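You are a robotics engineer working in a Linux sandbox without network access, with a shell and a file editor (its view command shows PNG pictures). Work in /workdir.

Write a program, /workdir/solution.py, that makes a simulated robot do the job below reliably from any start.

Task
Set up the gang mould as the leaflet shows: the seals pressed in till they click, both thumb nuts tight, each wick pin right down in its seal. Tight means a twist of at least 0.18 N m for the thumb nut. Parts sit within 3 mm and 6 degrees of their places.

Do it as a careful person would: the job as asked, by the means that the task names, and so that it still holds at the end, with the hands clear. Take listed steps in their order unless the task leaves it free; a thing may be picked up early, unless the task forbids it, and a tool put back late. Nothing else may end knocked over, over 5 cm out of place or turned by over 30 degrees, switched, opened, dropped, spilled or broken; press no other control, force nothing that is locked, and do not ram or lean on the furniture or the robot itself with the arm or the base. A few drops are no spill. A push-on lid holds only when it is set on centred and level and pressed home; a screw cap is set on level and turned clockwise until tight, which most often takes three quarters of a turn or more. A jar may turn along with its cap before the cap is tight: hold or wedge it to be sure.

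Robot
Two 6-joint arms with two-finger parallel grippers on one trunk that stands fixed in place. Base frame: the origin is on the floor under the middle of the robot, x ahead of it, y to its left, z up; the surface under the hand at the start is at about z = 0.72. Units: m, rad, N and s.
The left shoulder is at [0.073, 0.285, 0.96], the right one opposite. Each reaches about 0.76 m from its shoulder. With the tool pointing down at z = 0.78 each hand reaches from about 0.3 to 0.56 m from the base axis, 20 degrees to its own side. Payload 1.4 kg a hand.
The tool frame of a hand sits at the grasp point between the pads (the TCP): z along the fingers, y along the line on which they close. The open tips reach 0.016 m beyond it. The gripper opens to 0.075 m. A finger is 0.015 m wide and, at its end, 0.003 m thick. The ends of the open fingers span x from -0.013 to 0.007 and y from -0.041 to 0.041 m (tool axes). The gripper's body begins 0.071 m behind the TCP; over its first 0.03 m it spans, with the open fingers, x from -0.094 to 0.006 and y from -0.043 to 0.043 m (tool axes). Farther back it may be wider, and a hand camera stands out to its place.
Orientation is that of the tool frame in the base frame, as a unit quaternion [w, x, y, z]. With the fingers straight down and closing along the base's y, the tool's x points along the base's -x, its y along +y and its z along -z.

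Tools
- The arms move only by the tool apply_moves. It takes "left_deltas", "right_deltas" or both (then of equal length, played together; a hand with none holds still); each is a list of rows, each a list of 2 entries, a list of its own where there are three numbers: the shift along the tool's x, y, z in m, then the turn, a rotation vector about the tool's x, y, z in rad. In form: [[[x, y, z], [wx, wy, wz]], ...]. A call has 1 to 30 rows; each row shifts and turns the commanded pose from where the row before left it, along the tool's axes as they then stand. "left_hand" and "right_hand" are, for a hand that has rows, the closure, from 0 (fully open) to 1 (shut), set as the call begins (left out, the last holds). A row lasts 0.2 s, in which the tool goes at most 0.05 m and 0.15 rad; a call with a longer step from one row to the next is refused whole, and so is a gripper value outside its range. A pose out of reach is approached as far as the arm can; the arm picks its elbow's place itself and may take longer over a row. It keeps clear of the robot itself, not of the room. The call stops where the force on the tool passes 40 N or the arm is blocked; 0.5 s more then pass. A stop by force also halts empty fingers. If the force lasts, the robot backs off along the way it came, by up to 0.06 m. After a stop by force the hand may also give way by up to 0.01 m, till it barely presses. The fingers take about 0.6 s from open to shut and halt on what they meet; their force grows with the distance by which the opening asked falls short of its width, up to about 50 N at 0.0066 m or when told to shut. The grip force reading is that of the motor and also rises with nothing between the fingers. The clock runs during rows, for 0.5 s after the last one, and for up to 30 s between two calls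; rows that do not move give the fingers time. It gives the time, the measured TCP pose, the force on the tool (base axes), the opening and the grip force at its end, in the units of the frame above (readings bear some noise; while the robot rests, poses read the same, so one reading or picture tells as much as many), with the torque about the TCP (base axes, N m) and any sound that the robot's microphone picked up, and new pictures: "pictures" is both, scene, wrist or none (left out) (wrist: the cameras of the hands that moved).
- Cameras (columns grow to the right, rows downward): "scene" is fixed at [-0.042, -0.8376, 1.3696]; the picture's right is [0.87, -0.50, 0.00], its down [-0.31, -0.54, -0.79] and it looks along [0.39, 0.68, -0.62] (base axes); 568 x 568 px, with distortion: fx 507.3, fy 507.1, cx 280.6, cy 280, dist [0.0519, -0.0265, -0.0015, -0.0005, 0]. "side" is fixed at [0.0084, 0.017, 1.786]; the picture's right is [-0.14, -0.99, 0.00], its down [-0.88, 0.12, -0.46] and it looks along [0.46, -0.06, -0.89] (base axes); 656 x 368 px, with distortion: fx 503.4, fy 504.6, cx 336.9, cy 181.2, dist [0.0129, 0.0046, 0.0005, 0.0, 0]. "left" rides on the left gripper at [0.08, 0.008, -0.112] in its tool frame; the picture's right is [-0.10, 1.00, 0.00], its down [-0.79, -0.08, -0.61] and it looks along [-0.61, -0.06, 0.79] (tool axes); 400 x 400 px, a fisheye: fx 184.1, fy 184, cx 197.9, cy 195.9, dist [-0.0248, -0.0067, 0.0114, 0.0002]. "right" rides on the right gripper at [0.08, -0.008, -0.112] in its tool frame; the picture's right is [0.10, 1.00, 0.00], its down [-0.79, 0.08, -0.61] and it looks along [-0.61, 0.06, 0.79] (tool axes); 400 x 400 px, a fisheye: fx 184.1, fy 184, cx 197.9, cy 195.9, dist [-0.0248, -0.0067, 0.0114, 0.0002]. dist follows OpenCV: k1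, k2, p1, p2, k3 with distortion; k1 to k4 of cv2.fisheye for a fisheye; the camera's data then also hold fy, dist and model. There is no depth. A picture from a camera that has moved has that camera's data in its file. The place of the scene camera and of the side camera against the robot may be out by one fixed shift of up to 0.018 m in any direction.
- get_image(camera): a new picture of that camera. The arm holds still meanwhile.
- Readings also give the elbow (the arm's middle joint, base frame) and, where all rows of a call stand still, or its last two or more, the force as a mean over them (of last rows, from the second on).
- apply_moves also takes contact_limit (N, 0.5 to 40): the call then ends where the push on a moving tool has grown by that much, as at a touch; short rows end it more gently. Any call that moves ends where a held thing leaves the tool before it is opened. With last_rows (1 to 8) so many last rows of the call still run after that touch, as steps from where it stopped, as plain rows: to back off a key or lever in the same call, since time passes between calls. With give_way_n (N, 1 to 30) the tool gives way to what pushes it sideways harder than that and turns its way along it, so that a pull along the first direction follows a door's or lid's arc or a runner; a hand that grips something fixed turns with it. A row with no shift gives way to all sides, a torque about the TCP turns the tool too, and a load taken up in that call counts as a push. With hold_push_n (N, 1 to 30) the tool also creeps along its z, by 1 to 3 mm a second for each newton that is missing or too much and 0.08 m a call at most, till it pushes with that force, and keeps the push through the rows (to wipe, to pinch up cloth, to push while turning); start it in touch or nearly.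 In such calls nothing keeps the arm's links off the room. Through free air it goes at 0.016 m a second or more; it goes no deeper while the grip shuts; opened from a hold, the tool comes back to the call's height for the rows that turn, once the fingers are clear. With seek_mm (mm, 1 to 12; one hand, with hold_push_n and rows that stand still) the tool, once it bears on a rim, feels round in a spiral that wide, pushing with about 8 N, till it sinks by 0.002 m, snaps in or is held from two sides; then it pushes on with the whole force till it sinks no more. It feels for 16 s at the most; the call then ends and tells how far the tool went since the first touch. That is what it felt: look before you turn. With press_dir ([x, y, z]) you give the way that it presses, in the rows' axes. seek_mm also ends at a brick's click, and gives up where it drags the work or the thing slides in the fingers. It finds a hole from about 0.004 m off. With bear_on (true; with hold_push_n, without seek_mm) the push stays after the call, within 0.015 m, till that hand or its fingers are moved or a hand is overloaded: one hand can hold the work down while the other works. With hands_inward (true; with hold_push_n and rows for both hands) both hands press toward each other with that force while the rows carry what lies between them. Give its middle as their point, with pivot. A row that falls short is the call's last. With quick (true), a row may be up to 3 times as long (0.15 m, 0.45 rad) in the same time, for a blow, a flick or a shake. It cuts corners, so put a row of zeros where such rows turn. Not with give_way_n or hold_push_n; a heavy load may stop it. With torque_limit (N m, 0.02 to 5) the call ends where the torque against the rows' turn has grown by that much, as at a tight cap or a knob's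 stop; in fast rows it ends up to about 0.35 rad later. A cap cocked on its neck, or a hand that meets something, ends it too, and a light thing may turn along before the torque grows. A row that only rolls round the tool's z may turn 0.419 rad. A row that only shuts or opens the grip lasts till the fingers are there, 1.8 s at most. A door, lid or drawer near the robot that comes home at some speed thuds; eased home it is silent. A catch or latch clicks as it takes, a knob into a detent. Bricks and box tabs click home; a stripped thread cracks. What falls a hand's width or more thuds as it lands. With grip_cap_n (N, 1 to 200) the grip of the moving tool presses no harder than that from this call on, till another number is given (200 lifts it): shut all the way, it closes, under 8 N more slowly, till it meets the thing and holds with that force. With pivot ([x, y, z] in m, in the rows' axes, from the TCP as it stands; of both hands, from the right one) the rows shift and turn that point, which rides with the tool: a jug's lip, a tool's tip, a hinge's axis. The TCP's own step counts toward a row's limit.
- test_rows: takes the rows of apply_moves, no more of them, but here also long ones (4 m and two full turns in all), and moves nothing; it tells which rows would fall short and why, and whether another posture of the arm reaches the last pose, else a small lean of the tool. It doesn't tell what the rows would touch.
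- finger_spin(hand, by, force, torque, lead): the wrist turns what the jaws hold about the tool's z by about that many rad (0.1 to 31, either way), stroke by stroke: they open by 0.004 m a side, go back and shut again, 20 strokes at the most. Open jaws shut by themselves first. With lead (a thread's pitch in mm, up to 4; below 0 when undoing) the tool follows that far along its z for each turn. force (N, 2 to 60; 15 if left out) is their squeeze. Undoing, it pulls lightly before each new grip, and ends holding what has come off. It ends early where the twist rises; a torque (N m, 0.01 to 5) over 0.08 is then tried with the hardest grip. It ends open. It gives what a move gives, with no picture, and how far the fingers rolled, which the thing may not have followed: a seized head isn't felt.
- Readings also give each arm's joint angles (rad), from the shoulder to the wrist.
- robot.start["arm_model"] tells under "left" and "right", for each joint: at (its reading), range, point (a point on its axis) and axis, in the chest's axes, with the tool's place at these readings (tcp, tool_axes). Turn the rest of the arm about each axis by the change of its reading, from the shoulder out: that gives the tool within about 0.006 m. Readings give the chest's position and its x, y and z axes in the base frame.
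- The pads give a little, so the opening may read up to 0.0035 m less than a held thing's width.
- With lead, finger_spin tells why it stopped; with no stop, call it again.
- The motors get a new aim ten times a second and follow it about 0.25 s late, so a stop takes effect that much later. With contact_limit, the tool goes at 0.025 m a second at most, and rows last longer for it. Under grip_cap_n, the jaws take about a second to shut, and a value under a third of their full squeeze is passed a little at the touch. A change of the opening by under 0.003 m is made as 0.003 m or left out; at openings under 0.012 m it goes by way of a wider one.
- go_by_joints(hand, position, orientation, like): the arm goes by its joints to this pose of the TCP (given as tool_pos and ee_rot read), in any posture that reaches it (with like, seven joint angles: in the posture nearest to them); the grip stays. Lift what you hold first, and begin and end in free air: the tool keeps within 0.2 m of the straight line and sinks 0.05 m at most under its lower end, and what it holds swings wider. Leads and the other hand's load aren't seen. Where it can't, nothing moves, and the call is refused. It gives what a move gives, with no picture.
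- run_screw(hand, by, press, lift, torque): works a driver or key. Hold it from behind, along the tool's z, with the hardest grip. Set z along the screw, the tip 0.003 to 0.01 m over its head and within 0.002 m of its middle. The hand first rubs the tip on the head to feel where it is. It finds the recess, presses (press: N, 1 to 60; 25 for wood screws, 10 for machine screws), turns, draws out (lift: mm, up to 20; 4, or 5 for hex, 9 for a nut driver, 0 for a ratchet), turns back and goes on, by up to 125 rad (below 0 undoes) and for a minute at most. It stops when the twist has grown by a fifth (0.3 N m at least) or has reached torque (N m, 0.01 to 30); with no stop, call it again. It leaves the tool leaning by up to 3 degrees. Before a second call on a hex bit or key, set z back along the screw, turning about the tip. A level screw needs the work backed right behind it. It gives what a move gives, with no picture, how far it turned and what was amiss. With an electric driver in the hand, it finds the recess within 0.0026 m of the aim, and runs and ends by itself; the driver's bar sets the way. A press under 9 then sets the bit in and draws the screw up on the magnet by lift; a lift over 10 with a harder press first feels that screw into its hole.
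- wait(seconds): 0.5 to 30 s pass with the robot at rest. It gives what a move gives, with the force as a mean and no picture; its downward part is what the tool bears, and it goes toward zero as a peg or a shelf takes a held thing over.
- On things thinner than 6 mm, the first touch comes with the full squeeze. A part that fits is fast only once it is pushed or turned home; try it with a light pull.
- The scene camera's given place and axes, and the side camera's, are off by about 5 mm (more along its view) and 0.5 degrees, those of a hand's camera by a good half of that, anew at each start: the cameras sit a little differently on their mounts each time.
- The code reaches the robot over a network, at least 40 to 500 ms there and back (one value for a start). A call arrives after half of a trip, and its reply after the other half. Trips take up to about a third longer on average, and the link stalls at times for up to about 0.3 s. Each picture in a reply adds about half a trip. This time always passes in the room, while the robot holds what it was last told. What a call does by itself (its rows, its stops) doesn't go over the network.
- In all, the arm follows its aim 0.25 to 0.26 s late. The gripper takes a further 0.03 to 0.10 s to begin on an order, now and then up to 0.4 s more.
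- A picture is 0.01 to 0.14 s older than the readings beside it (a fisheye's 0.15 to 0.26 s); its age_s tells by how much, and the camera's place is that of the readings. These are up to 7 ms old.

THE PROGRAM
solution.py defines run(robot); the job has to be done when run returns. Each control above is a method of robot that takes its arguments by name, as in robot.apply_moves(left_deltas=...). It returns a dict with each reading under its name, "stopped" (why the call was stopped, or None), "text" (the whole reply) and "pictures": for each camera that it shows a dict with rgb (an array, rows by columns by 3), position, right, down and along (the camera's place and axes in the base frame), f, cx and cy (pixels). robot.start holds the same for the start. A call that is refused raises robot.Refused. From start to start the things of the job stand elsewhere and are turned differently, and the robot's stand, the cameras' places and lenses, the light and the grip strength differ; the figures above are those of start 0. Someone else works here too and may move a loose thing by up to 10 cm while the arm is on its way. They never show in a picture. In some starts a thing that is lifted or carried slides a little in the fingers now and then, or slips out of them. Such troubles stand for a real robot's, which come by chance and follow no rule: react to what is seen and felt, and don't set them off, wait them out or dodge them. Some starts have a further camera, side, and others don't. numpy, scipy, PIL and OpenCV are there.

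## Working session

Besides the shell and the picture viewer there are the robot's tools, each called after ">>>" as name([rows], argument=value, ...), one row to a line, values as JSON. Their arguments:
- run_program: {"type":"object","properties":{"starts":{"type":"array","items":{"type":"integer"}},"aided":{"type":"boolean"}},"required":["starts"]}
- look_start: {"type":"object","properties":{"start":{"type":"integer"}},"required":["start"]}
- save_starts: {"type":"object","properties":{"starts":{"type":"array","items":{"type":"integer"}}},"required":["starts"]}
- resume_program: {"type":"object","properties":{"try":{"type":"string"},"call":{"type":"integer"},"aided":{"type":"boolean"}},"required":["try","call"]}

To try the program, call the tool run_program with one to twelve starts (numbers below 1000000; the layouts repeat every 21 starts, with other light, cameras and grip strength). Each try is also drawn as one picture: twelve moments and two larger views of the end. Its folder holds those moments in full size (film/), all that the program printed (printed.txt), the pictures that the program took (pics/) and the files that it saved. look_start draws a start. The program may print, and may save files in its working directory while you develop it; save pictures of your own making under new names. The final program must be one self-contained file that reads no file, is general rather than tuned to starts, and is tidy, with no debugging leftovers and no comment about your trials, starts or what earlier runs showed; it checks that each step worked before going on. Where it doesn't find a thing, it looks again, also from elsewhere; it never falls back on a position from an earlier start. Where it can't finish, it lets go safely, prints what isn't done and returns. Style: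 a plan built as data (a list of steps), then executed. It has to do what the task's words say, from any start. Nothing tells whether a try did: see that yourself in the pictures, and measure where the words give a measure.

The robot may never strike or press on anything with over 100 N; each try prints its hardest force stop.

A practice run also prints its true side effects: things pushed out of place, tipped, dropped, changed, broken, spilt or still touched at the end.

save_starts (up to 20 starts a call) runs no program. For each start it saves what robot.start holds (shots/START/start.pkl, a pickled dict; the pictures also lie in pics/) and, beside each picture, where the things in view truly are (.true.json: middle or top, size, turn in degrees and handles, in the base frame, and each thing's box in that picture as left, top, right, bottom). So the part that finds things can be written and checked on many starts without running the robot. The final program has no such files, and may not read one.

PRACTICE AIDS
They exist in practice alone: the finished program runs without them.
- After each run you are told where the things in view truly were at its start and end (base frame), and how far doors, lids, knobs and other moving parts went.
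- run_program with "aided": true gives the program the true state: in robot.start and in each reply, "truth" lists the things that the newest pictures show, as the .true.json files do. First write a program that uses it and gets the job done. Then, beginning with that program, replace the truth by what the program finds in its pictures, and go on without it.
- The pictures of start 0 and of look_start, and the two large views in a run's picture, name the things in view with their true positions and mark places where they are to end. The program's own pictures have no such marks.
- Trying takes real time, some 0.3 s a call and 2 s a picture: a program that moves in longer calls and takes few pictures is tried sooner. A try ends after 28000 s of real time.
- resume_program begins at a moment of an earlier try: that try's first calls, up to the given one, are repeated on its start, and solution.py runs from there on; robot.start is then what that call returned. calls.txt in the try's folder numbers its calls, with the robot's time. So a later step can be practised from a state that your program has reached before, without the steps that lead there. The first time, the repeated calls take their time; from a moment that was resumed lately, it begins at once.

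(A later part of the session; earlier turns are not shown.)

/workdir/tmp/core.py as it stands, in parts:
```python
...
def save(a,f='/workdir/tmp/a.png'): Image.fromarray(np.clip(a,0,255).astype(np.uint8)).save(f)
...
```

>>> run_program(starts=[241,242,243,244,245,246,247,248,249,250,252,258])

```text
start 241: the program ran to its end; ended at 1658 s after 707 calls; force stops 1, the hardest at 40 N; side effects: none; picture: runs/047_start241/film.png
truly, at the start (base frame, m): mould tube middle [0.354, -0.032, 0.772], turned 93.0 degrees; centring cap middle [0.465, -0.401, 0.729], turned 177.0 degrees; wick pin middle [0.659, -0.316, 0.797], turned -90.0 degrees; mould tube middle [0.529, 0.338, 0.772], turned 36.0 degrees; centring cap middle [0.354, -0.102, 0.729], turned -27.0 degrees; wick pin middle [0.659, -0.362, 0.797], turned -90.0 degrees; mould tube middle [0.647, 0.321, 0.772], turned -2.0 degrees; centring cap middle [0.466, -0.313, 0.729], turned 128.0 degrees; wick pin middle [0.66, -0.407, 0.797], turned -90.0 degrees; mould tube middle [0.637, 0.155, 0.772], turned -143.0 degrees; centring cap middle [0.446, -0.518, 0.729], turned -41.0 degrees; wick pin middle [0.661, -0.454, 0.797], turned -90.0 degrees; clamp plate middle [0.44, -0.085, 0.736], turned -90.0 degrees; tip seal middle [0.406, 0.118, 0.729], turned -67.0 degrees; tip seal middle [0.386, 0.276, 0.729], turned -130.0 degrees; tip seal middle [0.507, 0.154, 0.729], turned -84.0 degrees
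truly, at the end (base frame, m): mould tube middle [0.575, -0.166, 0.792], turned 62.0 degrees; centring cap middle [0.576, -0.058, 0.846], turned -111.0 degrees; wick pin middle [0.575, -0.005, 0.808], turned -51.0 degrees; mould tube middle [0.575, -0.112, 0.792], turned -15.0 degrees; centring cap middle [0.575, -0.166, 0.846], turned -18.0 degrees; wick pin middle [0.576, -0.058, 0.808], turned -62.0 degrees; mould tube middle [0.575, -0.058, 0.792], turned -51.0 degrees; centring cap middle [0.575, -0.112, 0.846], turned 179.0 degrees; wick pin middle [0.575, -0.112, 0.808], turned -62.0 degrees; mould tube middle [0.575, -0.005, 0.792], turned 175.0 degrees; centring cap middle [0.575, -0.005, 0.846], turned 20.0 degrees; wick pin middle [0.575, -0.167, 0.808], turned -61.0 degrees; clamp plate middle [0.575, -0.085, 0.82], turned -90.0 degrees; tip seal middle [0.575, -0.166, 0.741], turned -45.0 degrees; tip seal middle [0.575, -0.004, 0.741], turned -95.0 degrees; tip seal middle [0.575, -0.112, 0.741], turned -92.0 degrees
Could not yet press seal 3 in till it clicks: the left arm stopped: stopped in row 1 (left hand): the force on the tool passed its limit at 40 N (the readings are from after the stop); the commanded pose is now the measured one.
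The mould is set up.

start 242: the program ran to its end; ended at 1241 s after 610 calls; force stops 0; side effects: none; picture: runs/047_start242/film.png
truly, at the start (base frame, m): mould tube middle [0.463, 0.265, 0.772], turned -113.0 degrees; centring cap middle [0.357, -0.345, 0.729], turned 2.0 degrees; wick pin middle [0.559, -0.266, 0.797], turned -90.0 degrees; mould tube middle [0.643, 0.311, 0.772], turned 90.0 degrees; centring cap middle [0.472, -0.369, 0.729], turned 179.0 degrees; wick pin middle [0.559, -0.312, 0.797], turned -90.0 degrees; mould tube middle [0.424, 0.353, 0.772], turned 139.0 degrees; centring cap middle [0.251, -0.406, 0.729], turned -74.0 degrees; wick pin middle [0.56, -0.357, 0.797], turned -90.0 degrees; mould tube middle [0.278, 0.276, 0.772], turned -94.0 degrees; centring cap middle [0.249, -0.047, 0.729], turned 80.0 degrees; wick pin middle [0.561, -0.404, 0.797], turned -90.0 degrees; clamp plate middle [0.34, -0.037, 0.736], turned -92.0 degrees; tip seal middle [0.341, 0.159, 0.729], turned -96.0 degrees; tip seal middle [0.339, 0.401, 0.729], turned -53.0 degrees; tip seal middle [0.423, 0.166, 0.729], turned -103.0 degrees
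truly, at the end (base frame, m): mould tube middle [0.475, -0.062, 0.792], turned -165.0 degrees; centring cap middle [0.474, -0.009, 0.846], turned 98.0 degrees; wick pin middle [0.474, 0.045, 0.808], turned -52.0 degrees; mould tube middle [0.475, 0.046, 0.792], turned 38.0 degrees; centring cap middle [0.475, -0.063, 0.846], turned -36.0 degrees; wick pin middle [0.474, -0.009, 0.808], turned -63.0 degrees; mould tube middle [0.475, -0.116, 0.792], turned 96.0 degrees; centring cap middle [0.475, -0.117, 0.846], turned -45.0 degrees; wick pin middle [0.474, -0.063, 0.808], turned -52.0 degrees; mould tube middle [0.475, -0.008, 0.792], turned -95.0 degrees; centring cap middle [0.474, 0.045, 0.846], turned 126.0 degrees; wick pin middle [0.474, -0.117, 0.808], turned -62.0 degrees; clamp plate middle [0.475, -0.035, 0.82], turned -90.0 degrees; tip seal middle [0.475, -0.116, 0.741], turned -87.0 degrees; tip seal middle [0.475, -0.008, 0.741], turned -156.0 degrees; tip seal middle [0.475, 0.046, 0.741], turned 176.0 degrees
The mould is set up.

start 243: the program ran to its end; ended at 1187 s after 609 calls; force stops 0; side effects: none; picture: runs/047_start243/film.png
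truly, at the start (base frame, m): mould tube middle [0.49, 0.143, 0.772], turned -176.0 degrees; centring cap middle [0.255, -0.188, 0.729], turned -30.0 degrees; wick pin middle [0.559, -0.316, 0.797], turned -90.0 degrees; mould tube middle [0.615, 0.328, 0.772], turned -62.0 degrees; centring cap middle [0.314, -0.308, 0.729], turned 128.0 degrees; wick pin middle [0.559, -0.362, 0.797], turned -90.0 degrees; mould tube middle [0.485, 0.241, 0.772], turned 143.0 degrees; centring cap middle [0.666, -0.521, 0.729], turned 34.0 degrees; wick pin middle [0.56, -0.407, 0.797], turned -90.0 degrees; mould tube middle [0.526, 0.333, 0.772], turned 155.0 degrees; centring cap middle [0.368, -0.397, 0.729], turned 52.0 degrees; wick pin middle [0.561, -0.454, 0.797], turned -90.0 degrees; clamp plate middle [0.34, -0.085, 0.736], turned -90.0 degrees; tip seal middle [0.326, 0.151, 0.729], turned -97.0 degrees; tip seal middle [0.329, 0.299, 0.729], turned 43.0 degrees; tip seal middle [0.396, 0.145, 0.729], turned -89.0 degrees
truly, at the end (base frame, m): mould tube middle [0.474, -0.166, 0.792], turned 146.0 degrees; centring cap middle [0.475, -0.113, 0.846], turned -29.0 degrees; wick pin middle [0.474, -0.005, 0.808], turned -41.0 degrees; mould tube middle [0.475, -0.005, 0.792], turned -132.0 degrees; centring cap middle [0.475, -0.058, 0.846], turned -120.0 degrees; wick pin middle [0.475, -0.058, 0.808], turned -53.0 degrees; mould tube middle [0.474, -0.112, 0.792], turned 108.0 degrees; centring cap middle [0.474, -0.166, 0.846], turned 86.0 degrees; wick pin middle [0.474, -0.112, 0.808], turned -53.0 degrees; mould tube middle [0.475, -0.058, 0.792], turned 109.0 degrees; centring cap middle [0.474, -0.005, 0.846], turned 108.0 degrees; wick pin middle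 [0.474, -0.166, 0.808], turned -53.0 degrees; clamp plate middle [0.475, -0.086, 0.82], turned -90.0 degrees; tip seal middle [0.475, -0.166, 0.741], turned -4.0 degrees; tip seal middle [0.475, -0.004, 0.741], turned -105.0 degrees; tip seal middle [0.475, -0.112, 0.741], turned -127.0 degrees
The mould is set up.

start 244: the program ran to its end; ended at 1241 s after 651 calls; force stops 0; side effects: none; picture: runs/047_start244/film.png
truly, at the start (base frame, m): mould tube middle [0.511, 0.379, 0.772], turned 105.0 degrees; centring cap middle [0.354, -0.362, 0.729], turned -85.0 degrees; wick pin middle [0.609, -0.216, 0.797], turned -90.0 degrees; mould tube middle [0.344, 0.39, 0.772], turned 64.0 degrees; centring cap middle [0.312, -0.142, 0.729], turned -107.0 degrees; wick pin middle [0.609, -0.262, 0.797], turned -90.0 degrees; mould tube middle [0.508, 0.456, 0.772], turned 83.0 degrees; centring cap middle [0.656, -0.439, 0.729], turned -62.0 degrees; wick pin middle [0.61, -0.307, 0.797], turned -90.0 degrees; mould tube middle [0.586, 0.289, 0.772], turned 105.0 degrees; centring cap middle [0.546, -0.319, 0.729], turned 61.0 degrees; wick pin middle [0.611, -0.354, 0.797], turned -90.0 degrees; clamp plate middle [0.39, 0.015, 0.736], turned -90.0 degrees; tip seal middle [0.379, 0.289, 0.729], turned -107.0 degrees; tip seal middle [0.31, 0.231, 0.729], turned 169.0 degrees; tip seal middle [0.488, 0.241, 0.729], turned -53.0 degrees
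truly, at the end (base frame, m): mould tube middle [0.525, -0.012, 0.792], turned 38.0 degrees; centring cap middle [0.526, -0.012, 0.846], turned 7.0 degrees; wick pin middle [0.524, -0.066, 0.808], turned -63.0 degrees; mould tube middle [0.525, 0.096, 0.792], turned -14.0 degrees; centring cap middle [0.525, 0.097, 0.846], turned -83.0 degrees; wick pin middle [0.524, 0.042, 0.808], turned -53.0 degrees; mould tube middle [0.524, 0.042, 0.792], turned 16.0 degrees; centring cap middle [0.524, -0.066, 0.846], turned -10.0 degrees; wick pin middle [0.526, -0.012, 0.808], turned -52.0 degrees; mould tube middle [0.524, -0.066, 0.792], turned 67.0 degrees; centring cap middle [0.524, 0.042, 0.846], turned 112.0 degrees; wick pin middle [0.525, 0.097, 0.808], turned -42.0 degrees; clamp plate middle [0.524, 0.015, 0.82], turned -90.0 degrees; tip seal middle [0.525, -0.012, 0.741], turned -158.0 degrees; tip seal middle [0.525, 0.042, 0.741], turned -162.0 degrees; tip seal middle [0.525, 0.096, 0.741], turned -151.0 degrees
The mould is set up.

start 245: the program ran to its end; ended at 1300 s after 667 calls; force stops 0; side effects: none; picture: runs/047_start245/film.png
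truly, at the start (base frame, m): mould tube middle [0.715, 0.287, 0.772], turned -177.0 degrees; centring cap middle [0.453, -0.224, 0.729], turned -115.0 degrees; wick pin middle [0.609, -0.216, 0.797], turned -90.0 degrees; mould tube middle [0.531, 0.415, 0.772], turned -49.0 degrees; centring cap middle [0.369, -0.256, 0.729], turned -126.0 degrees; wick pin middle [0.609, -0.262, 0.797], turned -90.0 degrees; mould tube middle [0.59, 0.248, 0.772], turned 101.0 degrees; centring cap middle [0.305, 0.005, 0.729], turned -145.0 degrees; wick pin middle [0.61, -0.307, 0.797], turned -90.0 degrees; mould tube middle [0.541, 0.341, 0.772], turned -178.0 degrees; centring cap middle [0.706, -0.286, 0.729], turned 140.0 degrees; wick pin middle [0.611, -0.354, 0.797], turned -90.0 degrees; clamp plate middle [0.39, 0.015, 0.736], turned -90.0 degrees; tip seal middle [0.38, 0.25, 0.729], turned -82.0 degrees; tip seal middle [0.401, 0.416, 0.729], turned 170.0 degrees; tip seal middle [0.464, 0.231, 0.729], turned -62.0 degrees
truly, at the end (base frame, m): mould tube middle [0.524, 0.096, 0.792], turned 155.0 degrees; centring cap middle [0.524, 0.041, 0.846], turned -67.0 degrees; wick pin middle [0.524, 0.041, 0.808], turned -53.0 degrees; mould tube middle [0.525, -0.012, 0.792], turned -97.0 degrees; centring cap middle [0.525, -0.012, 0.846], turned -116.0 degrees; wick pin middle [0.525, -0.012, 0.808], turned -57.0 degrees; mould tube middle [0.525, 0.042, 0.792], turned 53.0 degrees; centring cap middle [0.525, 0.097, 0.846], turned -114.0 degrees; wick pin middle [0.526, -0.066, 0.808], turned -63.0 degrees; mould tube middle [0.525, -0.066, 0.792], turned 130.0 degrees; centring cap middle [0.526, -0.065, 0.846], turned -140.0 degrees; wick pin middle [0.525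, 0.096, 0.808], turned -43.0 degrees; clamp plate middle [0.524, 0.015, 0.82], turned -90.0 degrees; tip seal middle [0.525, 0.042, 0.741], turned -102.0 degrees; tip seal middle [0.525, -0.012, 0.741], turned 123.0 degrees; tip seal middle [0.525, 0.096, 0.741], turned -82.0 degrees
The mould is set up.

start 246: the program ran to its end; ended at 1338 s after 622 calls; force stops 0; side effects: none; picture: runs/047_start246/film.png
truly, at the start (base frame, m): mould tube middle [0.565, 0.242, 0.772], turned 1.0 degrees; centring cap middle [0.348, -0.251, 0.729], turned 6.0 degrees; wick pin middle [0.609, -0.266, 0.797], turned -90.0 degrees; mould tube middle [0.537, 0.335, 0.772], turned 179.0 degrees; centring cap middle [0.366, -0.406, 0.729], turned -6.0 degrees; wick pin middle [0.609, -0.312, 0.797], turned -90.0 degrees; mould tube middle [0.45, 0.42, 0.772], turned 128.0 degrees; centring cap middle [0.319, -0.107, 0.729], turned -173.0 degrees; wick pin middle [0.61, -0.357, 0.797], turned -90.0 degrees; mould tube middle [0.61, 0.326, 0.772], turned 47.0 degrees; centring cap middle [0.452, -0.328, 0.729], turned 87.0 degrees; wick pin middle [0.611, -0.404, 0.797], turned -90.0 degrees; clamp plate middle [0.39, -0.035, 0.736], turned -90.0 degrees; tip seal middle [0.317, 0.161, 0.729], turned -77.0 degrees; tip seal middle [0.33, 0.283, 0.729], turned -3.0 degrees; tip seal middle [0.537, 0.17, 0.729], turned -25.0 degrees
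truly, at the end (base frame, m): mould tube middle [0.525, -0.008, 0.792], turned -40.0 degrees; centring cap middle [0.524, -0.116, 0.846], turned 36.0 degrees; wick pin middle [0.524, 0.046, 0.808], turned -50.0 degrees; mould tube middle [0.525, -0.061, 0.792], turned 127.0 degrees; centring cap middle [0.524, -0.061, 0.846], turned 83.0 degrees; wick pin middle [0.524, -0.007, 0.808], turned -59.0 degrees; mould tube middle [0.525, -0.116, 0.792], turned 65.0 degrees; centring cap middle [0.524, 0.046, 0.846], turned -150.0 degrees; wick pin middle [0.524, -0.061, 0.808], turned -50.0 degrees; mould tube middle [0.524, 0.046, 0.792], turned -5.0 degrees; centring cap middle [0.524, -0.007, 0.846], turned 142.0 degrees; wick pin middle [0.524, -0.116, 0.808], turned -60.0 degrees; clamp plate middle [0.525, -0.035, 0.82], turned -90.0 degrees; tip seal middle [0.525, -0.116, 0.741], turned -77.0 degrees; tip seal middle [0.525, -0.008, 0.741], turned 15.0 degrees; tip seal middle [0.525, 0.046, 0.741], turned -69.0 degrees
The mould is set up.

start 247: the program ran to its end; ended at 1574 s after 653 calls; force stops 0; side effects: none; picture: runs/047_start247/film.png
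truly, at the start (base frame, m): mould tube middle [0.511, 0.43, 0.772], turned 109.0 degrees; centring cap middle [0.313, -0.326, 0.729], turned -28.0 degrees; wick pin middle [0.509, -0.216, 0.797], turned -90.0 degrees; mould tube middle [0.388, 0.427, 0.772], turned 107.0 degrees; centring cap middle [0.281, -0.221, 0.729], turned 87.0 degrees; wick pin middle [0.509, -0.262, 0.797], turned -90.0 degrees; mould tube middle [0.586, 0.359, 0.772], turned -175.0 degrees; centring cap middle [0.546, -0.454, 0.729], turned 54.0 degrees; wick pin middle [0.51, -0.307, 0.797], turned -90.0 degrees; mould tube middle [0.443, 0.281, 0.772], turned 1.0 degrees; centring cap middle [0.687, -0.262, 0.729], turned -27.0 degrees; wick pin middle [0.511, -0.354, 0.797], turned -90.0 degrees; clamp plate middle [0.29, 0.015, 0.736], turned -90.0 degrees; tip seal middle [0.279, 0.231, 0.729], turned -150.0 degrees; tip seal middle [0.231, 0.345, 0.729], turned -123.0 degrees; tip seal middle [0.394, 0.213, 0.729], turned -91.0 degrees
truly, at the end (base frame, m): mould tube middle [0.425, 0.042, 0.792], turned 18.0 degrees; centring cap middle [0.426, -0.012, 0.846], turned 78.0 degrees; wick pin middle [0.426, -0.065, 0.808], turned -70.0 degrees; mould tube middle [0.425, -0.066, 0.792], turned 44.0 degrees; centring cap middle [0.425, 0.096, 0.846], turned 127.0 degrees; wick pin middle [0.426, -0.012, 0.808], turned -60.0 degrees; mould tube middle [0.425, 0.096, 0.792], turned 113.0 degrees; centring cap middle [0.425, 0.042, 0.846], turned 121.0 degrees; wick pin middle [0.425, 0.042, 0.808], turned -50.0 degrees; mould tube middle [0.425, -0.012, 0.792], turned -72.0 degrees; centring cap middle [0.426, -0.065, 0.846], turned -20.0 degrees; wick pin middle [0.425, 0.096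, 0.808], turned -40.0 degrees; clamp plate middle [0.425, 0.015, 0.82], turned -90.0 degrees; tip seal middle [0.425, -0.066, 0.741], turned -31.0 degrees; tip seal middle [0.425, 0.042, 0.741], turned -78.0 degrees; tip seal middle [0.425, 0.096, 0.741], turned 12.0 degrees
The mould is set up.

start 248: the program ran to its end; ended at 1517 s after 713 calls; force stops 0; side effects: none; picture: runs/047_start248/film.png
truly, at the start (base frame, m): mould tube middle [0.538, 0.187, 0.772], turned -33.0 degrees; centring cap middle [0.401, -0.24, 0.729], turned 159.0 degrees; wick pin middle [0.609, -0.266, 0.797], turned -90.0 degrees; mould tube middle [0.464, 0.36, 0.772], turned 112.0 degrees; centring cap middle [0.342, -0.451, 0.729], turned -94.0 degrees; wick pin middle [0.609, -0.312, 0.797], turned -90.0 degrees; mould tube middle [0.663, 0.26, 0.772], turned -6.0 degrees; centring cap middle [0.718, -0.297, 0.729], turned -77.0 degrees; wick pin middle [0.61, -0.357, 0.797], turned -90.0 degrees; mould tube middle [0.546, 0.281, 0.772], turned -4.0 degrees; centring cap middle [0.557, -0.465, 0.729], turned -77.0 degrees; wick pin middle [0.611, -0.404, 0.797], turned -90.0 degrees; clamp plate middle [0.39, -0.035, 0.736], turned -90.0 degrees; tip seal middle [0.327, 0.217, 0.729], turned 119.0 degrees; tip seal middle [0.337, 0.322, 0.729], turned -108.0 degrees; tip seal middle [0.425, 0.184, 0.729], turned -92.0 degrees
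truly, at the end (base frame, m): mould tube middle [0.525, -0.008, 0.792], turned -60.0 degrees; centring cap middle [0.526, 0.046, 0.846], turned -178.0 degrees; wick pin middle [0.526, 0.046, 0.808], turned -50.0 degrees; mould tube middle [0.525, -0.116, 0.792], turned 62.0 degrees; centring cap middle [0.525, -0.009, 0.846], turned 7.0 degrees; wick pin middle [0.525, -0.008, 0.808], turned -58.0 degrees; mould tube middle [0.525, 0.046, 0.792], turned -58.0 degrees; centring cap middle [0.525, -0.116, 0.846], turned -5.0 degrees; wick pin middle [0.526, -0.062, 0.808], turned -49.0 degrees; mould tube middle [0.525, -0.062, 0.792], turned -45.0 degrees; centring cap middle [0.525, -0.062, 0.846], turned 1.0 degrees; wick pin middle [0.525, -0.116, 0.808], turned -58.0 degrees; clamp plate middle [0.525, -0.035, 0.82], turned -90.0 degrees; tip seal middle [0.525, -0.008, 0.741], turned 138.0 degrees; tip seal middle [0.525, 0.046, 0.741], turned 149.0 degrees; tip seal middle [0.525, -0.116, 0.741], turned -134.0 degrees
Could not yet screw thumb nut 2 tight: the fingers miss the nut.
The mould is set up.

start 249: the program ran to its end; ended at 1403 s after 623 calls; force stops 0; side effects: none; picture: runs/047_start249/film.png
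truly, at the start (base frame, m): mould tube middle [0.518, 0.136, 0.772], turned -96.0 degrees; centring cap middle [0.29, -0.345, 0.729], turned -64.0 degrees; wick pin middle [0.559, -0.316, 0.797], turned -90.0 degrees; mould tube middle [0.502, 0.264, 0.772], turned -109.0 degrees; centring cap middle [0.473, -0.474, 0.729], turned 54.0 degrees; wick pin middle [0.559, -0.362, 0.797], turned -90.0 degrees; mould tube middle [0.467, 0.346, 0.772], turned 3.0 degrees; centring cap middle [0.658, -0.426, 0.729], turned 15.0 degrees; wick pin middle [0.56, -0.407, 0.797], turned -90.0 degrees; mould tube middle [0.676, 0.211, 0.772], turned 68.0 degrees; centring cap middle [0.284, -0.485, 0.729], turned 56.0 degrees; wick pin middle [0.561, -0.454, 0.797], turned -90.0 degrees; clamp plate middle [0.34, -0.085, 0.736], turned -90.0 degrees; tip seal middle [0.295, 0.133, 0.729], turned -106.0 degrees; tip seal middle [0.399, 0.275, 0.729], turned 102.0 degrees; tip seal middle [0.41, 0.135, 0.729], turned -90.0 degrees
truly, at the end (base frame, m): mould tube middle [0.475, -0.166, 0.792], turned -136.0 degrees; centring cap middle [0.474, -0.059, 0.846], turned 55.0 degrees; wick pin middle [0.475, -0.005, 0.808], turned -59.0 degrees; mould tube middle [0.475, -0.059, 0.792], turned -158.0 degrees; centring cap middle [0.474, -0.112, 0.846], turned -177.0 degrees; wick pin middle [0.474, -0.059, 0.808], turned -49.0 degrees; mould tube middle [0.475, -0.112, 0.792], turned -57.0 degrees; centring cap middle [0.475, -0.167, 0.846], turned 43.0 degrees; wick pin middle [0.474, -0.113, 0.808], turned -60.0 degrees; mould tube middle [0.475, -0.004, 0.792], turned 14.0 degrees; centring cap middle [0.474, -0.005, 0.846], turned 158.0 degrees; wick pin middle [0.475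, -0.167, 0.808], turned -49.0 degrees; clamp plate middle [0.475, -0.086, 0.82], turned -90.0 degrees; tip seal middle [0.475, -0.166, 0.741], turned -57.0 degrees; tip seal middle [0.475, -0.058, 0.741], turned 82.0 degrees; tip seal middle [0.475, -0.004, 0.741], turned -122.0 degrees
The mould is set up.

start 250: the program ran to its end; ended at 1465 s after 727 calls; force stops 1, the hardest at 40 N; side effects: none; picture: runs/047_start250/film.png
truly, at the start (base frame, m): mould tube middle [0.297, 0.158, 0.772], turned 76.0 degrees; centring cap middle [0.646, -0.4, 0.729], turned 166.0 degrees; wick pin middle [0.559, -0.366, 0.797], turned -90.0 degrees; mould tube middle [0.509, 0.103, 0.772], turned -60.0 degrees; centring cap middle [0.26, -0.309, 0.729], turned 61.0 degrees; wick pin middle [0.559, -0.412, 0.797], turned -90.0 degrees; mould tube middle [0.617, 0.15, 0.772], turned 51.0 degrees; centring cap middle [0.474, -0.487, 0.729], turned 137.0 degrees; wick pin middle [0.56, -0.457, 0.797], turned -90.0 degrees; mould tube middle [0.444, 0.26, 0.772], turned 129.0 degrees; centring cap middle [0.301, -0.557, 0.729], turned 24.0 degrees; wick pin middle [0.561, -0.504, 0.797], turned -90.0 degrees; clamp plate middle [0.34, -0.135, 0.736], turned -90.0 degrees; tip seal middle [0.267, 0.045, 0.729], turned -85.0 degrees; tip seal middle [0.354, 0.259, 0.729], turned 106.0 degrees; tip seal middle [0.381, 0.09, 0.729], turned -109.0 degrees
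truly, at the end (base frame, m): mould tube middle [0.474, -0.216, 0.792], turned 26.0 degrees; centring cap middle [0.474, -0.216, 0.846], turned -102.0 degrees; wick pin middle [0.474, -0.054, 0.808], turned -52.0 degrees; mould tube middle [0.474, -0.162, 0.792], turned -41.0 degrees; centring cap middle [0.473, -0.162, 0.846], turned -41.0 degrees; wick pin middle [0.474, -0.108, 0.808], turned -61.0 degrees; mould tube middle [0.474, -0.054, 0.792], turned 20.0 degrees; centring cap middle [0.473, -0.108, 0.846], turned -62.0 degrees; wick pin middle [0.474, -0.162, 0.808], turned -52.0 degrees; mould tube middle [0.474, -0.108, 0.792], turned 88.0 degrees; centring cap middle [0.473, -0.054, 0.846], turned 109.0 degrees; wick pin middle [0.474, -0.216, 0.808], turned -62.0 degrees; clamp plate middle [0.474, -0.136, 0.82], turned -90.0 degrees; tip seal middle [0.475, -0.162, 0.741], turned -136.0 degrees; tip seal middle [0.475, -0.108, 0.741], turned 126.0 degrees; tip seal middle [0.475, -0.216, 0.741], turned -108.0 degrees
Could not yet set cap 4 on its tube: the cap is not where it was.
Could not yet set cap 4 on its tube: the right arm stopped: stopped in row 1 (right hand): the force on the tool passed its limit at 40 N (the readings are from after the stop); the commanded pose is now the measured one.
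The mould is set up.

start 252: the program ran to its end; ended at 1383 s after 696 calls; force stops 0; side effects: none; picture: runs/047_start252/film.png
truly, at the start (base frame, m): mould tube middle [0.263, -0.019, 0.772], turned -95.0 degrees; centring cap middle [0.556, -0.224, 0.729], turned -9.0 degrees; wick pin middle [0.559, -0.316, 0.797], turned -90.0 degrees; mould tube middle [0.464, 0.217, 0.772], turned 19.0 degrees; centring cap middle [0.341, -0.332, 0.729], turned 80.0 degrees; wick pin middle [0.559, -0.362, 0.797], turned -90.0 degrees; mould tube middle [0.627, 0.21, 0.772], turned 52.0 degrees; centring cap middle [0.418, -0.318, 0.729], turned -104.0 degrees; wick pin middle [0.56, -0.407, 0.797], turned -90.0 degrees; mould tube middle [0.516, 0.334, 0.772], turned 174.0 degrees; centring cap middle [0.355, -0.55, 0.729], turned 24.0 degrees; wick pin middle [0.561, -0.454, 0.797], turned -90.0 degrees; clamp plate middle [0.34, -0.085, 0.736], turned -90.0 degrees; tip seal middle [0.292, 0.127, 0.729], turned -106.0 degrees; tip seal middle [0.298, 0.261, 0.729], turned -115.0 degrees; tip seal middle [0.376, 0.136, 0.729], turned -97.0 degrees
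truly, at the end (base frame, m): mould tube middle [0.474, -0.166, 0.792], turned -126.0 degrees; centring cap middle [0.474, -0.166, 0.846], turned -112.0 degrees; wick pin middle [0.474, -0.166, 0.808], turned -42.0 degrees; mould tube middle [0.474, -0.112, 0.792], turned -21.0 degrees; centring cap middle [0.473, -0.058, 0.846], turned 174.0 degrees; wick pin middle [0.474, -0.112, 0.808], turned -42.0 degrees; mould tube middle [0.475, -0.004, 0.792], turned 3.0 degrees; centring cap middle [0.473, -0.112, 0.846], turned -21.0 degrees; wick pin middle [0.473, -0.058, 0.808], turned -32.0 degrees; mould tube middle [0.474, -0.058, 0.792], turned 114.0 degrees; centring cap middle [0.474, -0.004, 0.846], turned 106.0 degrees; wick pin middle [0.474, -0.004, 0.808], turned -22.0 degrees; clamp plate middle [0.475, -0.084, 0.82], turned -90.0 degrees; tip seal middle [0.475, -0.166, 0.741], turned -108.0 degrees; tip seal middle [0.475, -0.058, 0.741], turned -93.0 degrees; tip seal middle [0.475, -0.112, 0.741], turned -126.0 degrees
Could not yet screw thumb nut 2 tight: the right arm stopped: stopped in row 4 (right hand): the held thing left the tool; the commanded pose is now the measured one.
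The mould is set up.

start 258: the program ran to its end; ended at 1338 s after 649 calls; force stops 0; side effects: none; picture: runs/047_start258/film.png
truly, at the start (base frame, m): mould tube middle [0.525, 0.241, 0.772], turned 93.0 degrees; centring cap middle [0.329, -0.359, 0.729], turned -65.0 degrees; wick pin middle [0.559, -0.216, 0.797], turned -90.0 degrees; mould tube middle [0.524, 0.321, 0.772], turned -110.0 degrees; centring cap middle [0.318, -0.236, 0.729], turned 54.0 degrees; wick pin middle [0.559, -0.262, 0.797], turned -90.0 degrees; mould tube middle [0.259, 0.102, 0.772], turned -44.0 degrees; centring cap middle [0.734, -0.274, 0.729], turned 19.0 degrees; wick pin middle [0.56, -0.307, 0.797], turned -90.0 degrees; mould tube middle [0.298, 0.386, 0.772], turned -60.0 degrees; centring cap middle [0.272, -0.042, 0.729], turned 3.0 degrees; wick pin middle [0.561, -0.354, 0.797], turned -90.0 degrees; clamp plate middle [0.34, 0.015, 0.736], turned -90.0 degrees; tip seal middle [0.295, 0.245, 0.729], turned -111.0 degrees; tip seal middle [0.38, 0.368, 0.729], turned -90.0 degrees; tip seal middle [0.369, 0.241, 0.729], turned 173.0 degrees
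truly, at the end (base frame, m): mould tube middle [0.475, 0.042, 0.792], turned 46.0 degrees; centring cap middle [0.474, 0.041, 0.846], turned 39.0 degrees; wick pin middle [0.474, -0.067, 0.808], turned -72.0 degrees; mould tube middle [0.475, -0.013, 0.792], turned -168.0 degrees; centring cap middle [0.476, -0.013, 0.846], turned 56.0 degrees; wick pin middle [0.474, 0.041, 0.808], turned -54.0 degrees; mould tube middle [0.475, -0.066, 0.792], turned -45.0 degrees; centring cap middle [0.474, -0.068, 0.846], turned 105.0 degrees; wick pin middle [0.476, -0.013, 0.808], turned -53.0 degrees; mould tube middle [0.475, 0.096, 0.792], turned -157.0 degrees; centring cap middle [0.475, 0.096, 0.846], turned 32.0 degrees; wick pin middle [0.474, 0.096, 0.808], turned -37.0 degrees; clamp plate middle [0.475, 0.015, 0.82], turned -90.0 degrees; tip seal middle [0.475, 0.042, 0.741], turned -148.0 degrees; tip seal middle [0.475, -0.066, 0.741], turned 176.0 degrees; thumb nut middle [0.475, -0.125, 0.834], turned -113.0 degrees
The mould is set up.
```

```bash
cd /workdir && ls runs/047_start250 runs/047_start250/film && for s in 241 242 243 244 245 246 247 248 249 250 252 258; do echo "== $s"; cat runs/047_start$s/printed.txt; done; tail -5 runs/047_start250/calls.txt; cmp solution.py runs/047_start250/solution.py && echo identical
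```

```text
runs/047_start250:
calls.txt
film
film.png
pics
printed.txt
solution.py

runs/047_start250/film:
00_0s.png
01_48s.png
02_103s.png
03_162s.png
04_226s.png
05_352s.png
06_489s.png
07_712s.png
08_836s.png
09_1028s.png
10_1202s.png
11_1465s.png
== 241
Could not yet press seal 3 in till it clicks: the left arm stopped: stopped in row 1 (left hand): the force on the tool passed its limit at 40 N (the readings are from after the stop); the commanded pose is now the measured one.
The mould is set up.
== 242
The mould is set up.
== 243
The mould is set up.
== 244
The mould is set up.
== 245
The mould is set up.
== 246
The mould is set up.
== 247
The mould is set up.
== 248
Could not yet screw thumb nut 2 tight: the fingers miss the nut.
The mould is set up.
== 249
The mould is set up.
== 250
Could not yet set cap 4 on its tube: the cap is not where it was.
Could not yet set cap 4 on its tube: the right arm stopped: stopped in row 1 (right hand): the force on the tool passed its limit at 40 N (the readings are from after the stop); the commanded pose is now the measured one.
The mould is set up.
== 252
Could not yet screw thumb nut 2 tight: the right arm stopped: stopped in row 4 (right hand): the held thing left the tool; the commanded pose is now the measured one.
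The mould is set up.
== 258
The mould is set up.
723 1458.5 s apply_moves
724 1459.7 s apply_moves
725 1461.3 s apply_moves
726 1462.1 s apply_moves
727 1464.8 s apply_moves
identical
```

View /workdir/runs/047_start250/film.png

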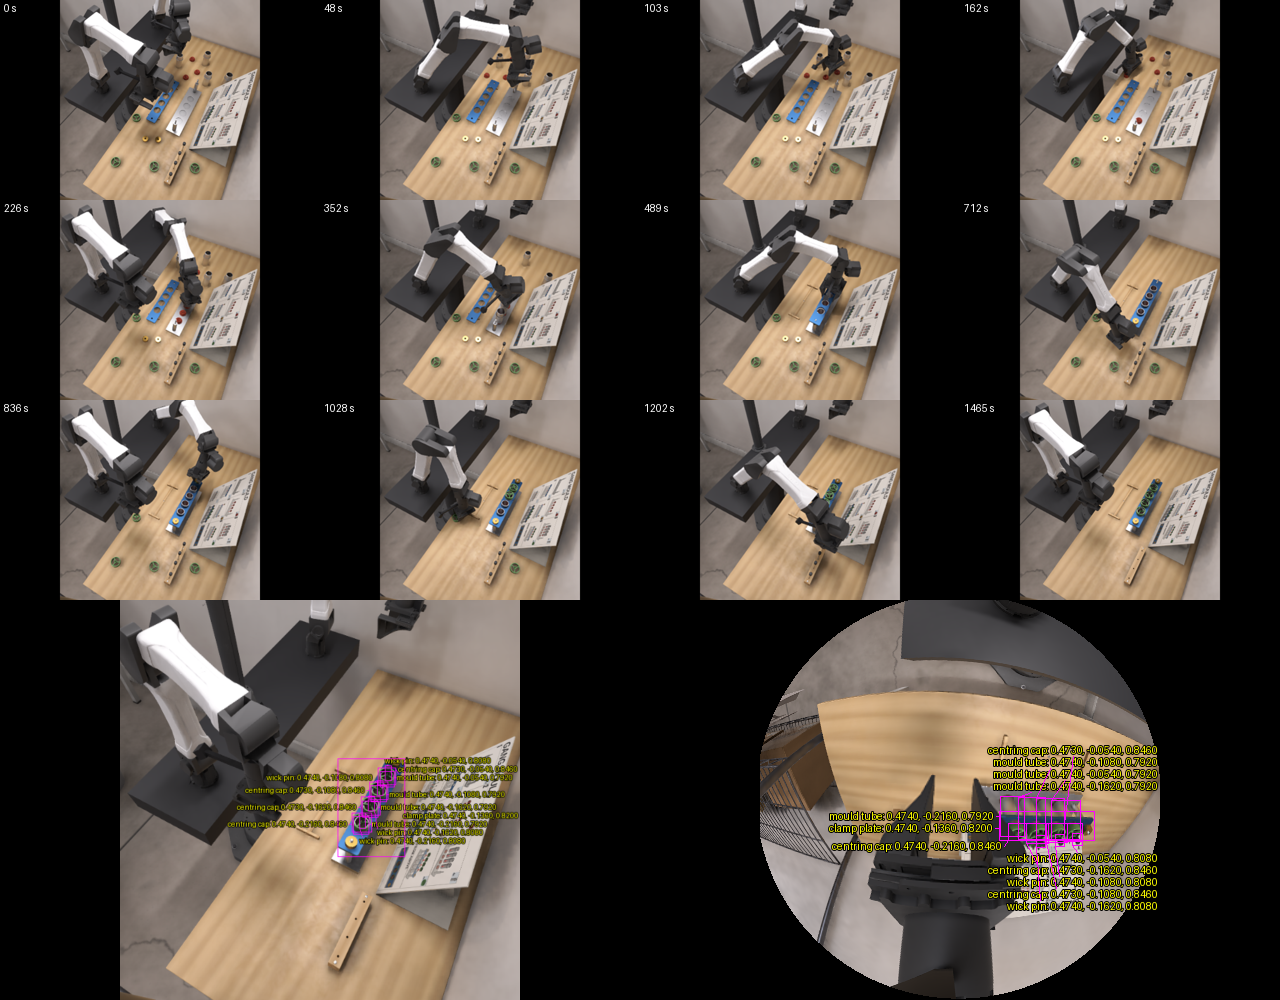

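```bash
cd /workdir && cat > tmp/ends.py <<'E'
import sys,glob
import numpy as np
from PIL import Image, ImageDraw
run=sys.argv[1]
ds=sorted(glob.glob(f'runs/{run}_start*'))
tiles=[]
for d in ds:
    f=sorted(glob.glob(d+'/film/*.png'))[-1]
    im=Image.open(f).convert('RGB'); a=np.asarray(im).astype(int)
    m=(a[...,2]>a[...,0]+35)&(a[...,2]>a[...,1]+10)
    ys,xs=np.nonzero(m)
    cx,cy=(np.median(xs),np.median(ys)) if len(xs)>20 else (im.width/2,im.height/2)
    r=im.width*0.17
    t=im.crop((int(cx-r),int(cy-r),int(cx+r),int(cy+r))).resize((380,380),Image.LANCZOS)
    ImageDraw.Draw(t).text((4,4),d.split('start')[1]+f' {im.size}',fill=(255,255,0))
    tiles.append(t)
W=Image.new('RGB',(380*4,380*((len(tiles)+3)//4)))
for i,t in enumerate(tiles): W.paste(t,(380*(i%4),380*(i//4)))
W.save(f'tmp/ends_{run}.png')
E
python tmp/ends.py 047; ls runs/047_start250/pics | tail -20; ls runs/047_start250/pics | wc -l
```

```text
743_right.json
743_right.png
754_right.json
754_right.png
758_right.json
758_right.png
760_right.json
760_right.png
762_right.json
762_right.png
770_right.json
770_right.png
772_right.json
772_right.png
775_right.json
775_right.png
784_right.json
784_right.png
788_right.json
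788_right.png
314
```

View /workdir/tmp/ends_047.png

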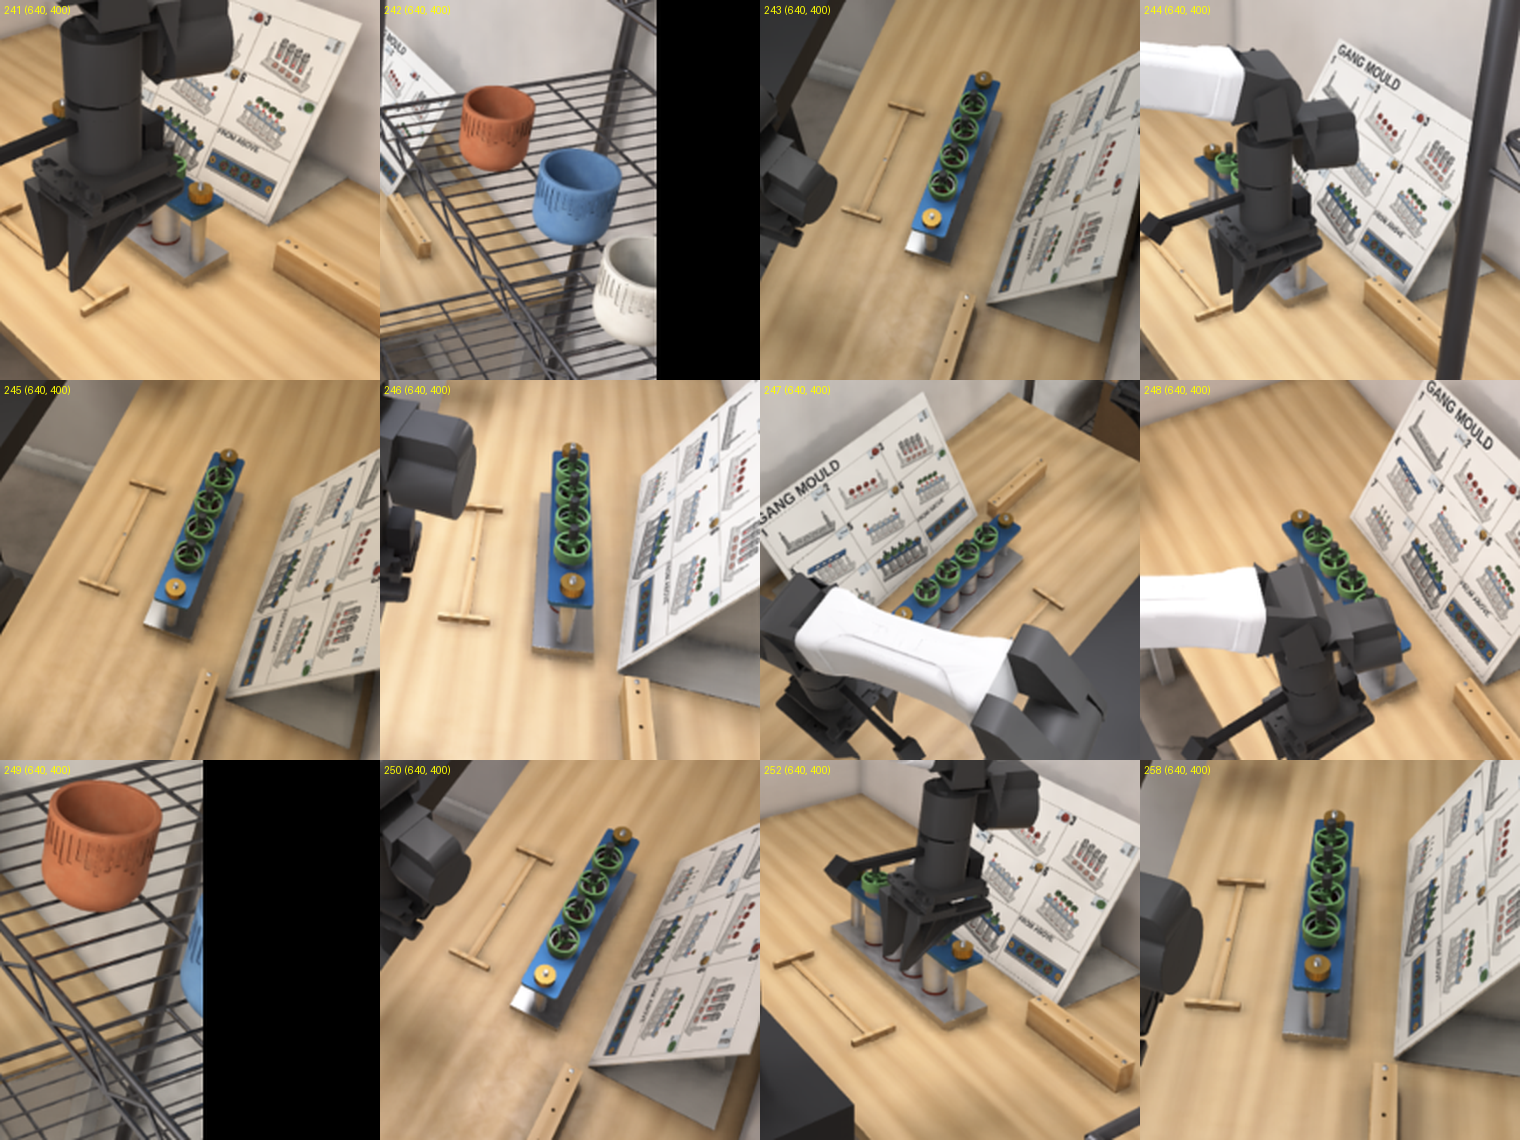

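```bash
cd /workdir && cat > tmp/ends2.py <<'E'
import sys,glob
import numpy as np
from PIL import Image, ImageDraw
run=sys.argv[1]; starts=sys.argv[2:]
tiles=[]
for s in starts:
    d=f'runs/{run}_start{s}'
    fs=sorted(glob.glob(d+'/pics/*_right.png')+glob.glob(d+'/pics/*_left.png'),key=lambda f:int(f.split('/')[-1].split('_')[0]))
    for f in fs[-2:]:
        im=Image.open(f).convert('RGB')
        t=im.crop((50,70,350,370)).resize((400,400),Image.LANCZOS)
        ImageDraw.Draw(t).text((4,4),s+' '+f.split('/')[-1],fill=(255,0,0))
        tiles.append(t)
W=Image.new('RGB',(400*4,400*((len(tiles)+3)//4)))
for i,t in enumerate(tiles): W.paste(t,(400*(i%4),400*(i//4)))
W.save(f'tmp/ends2_{run}.png')
E
python tmp/ends2.py 047 241 242 244 248 249 252
```

```text
(no output)
```

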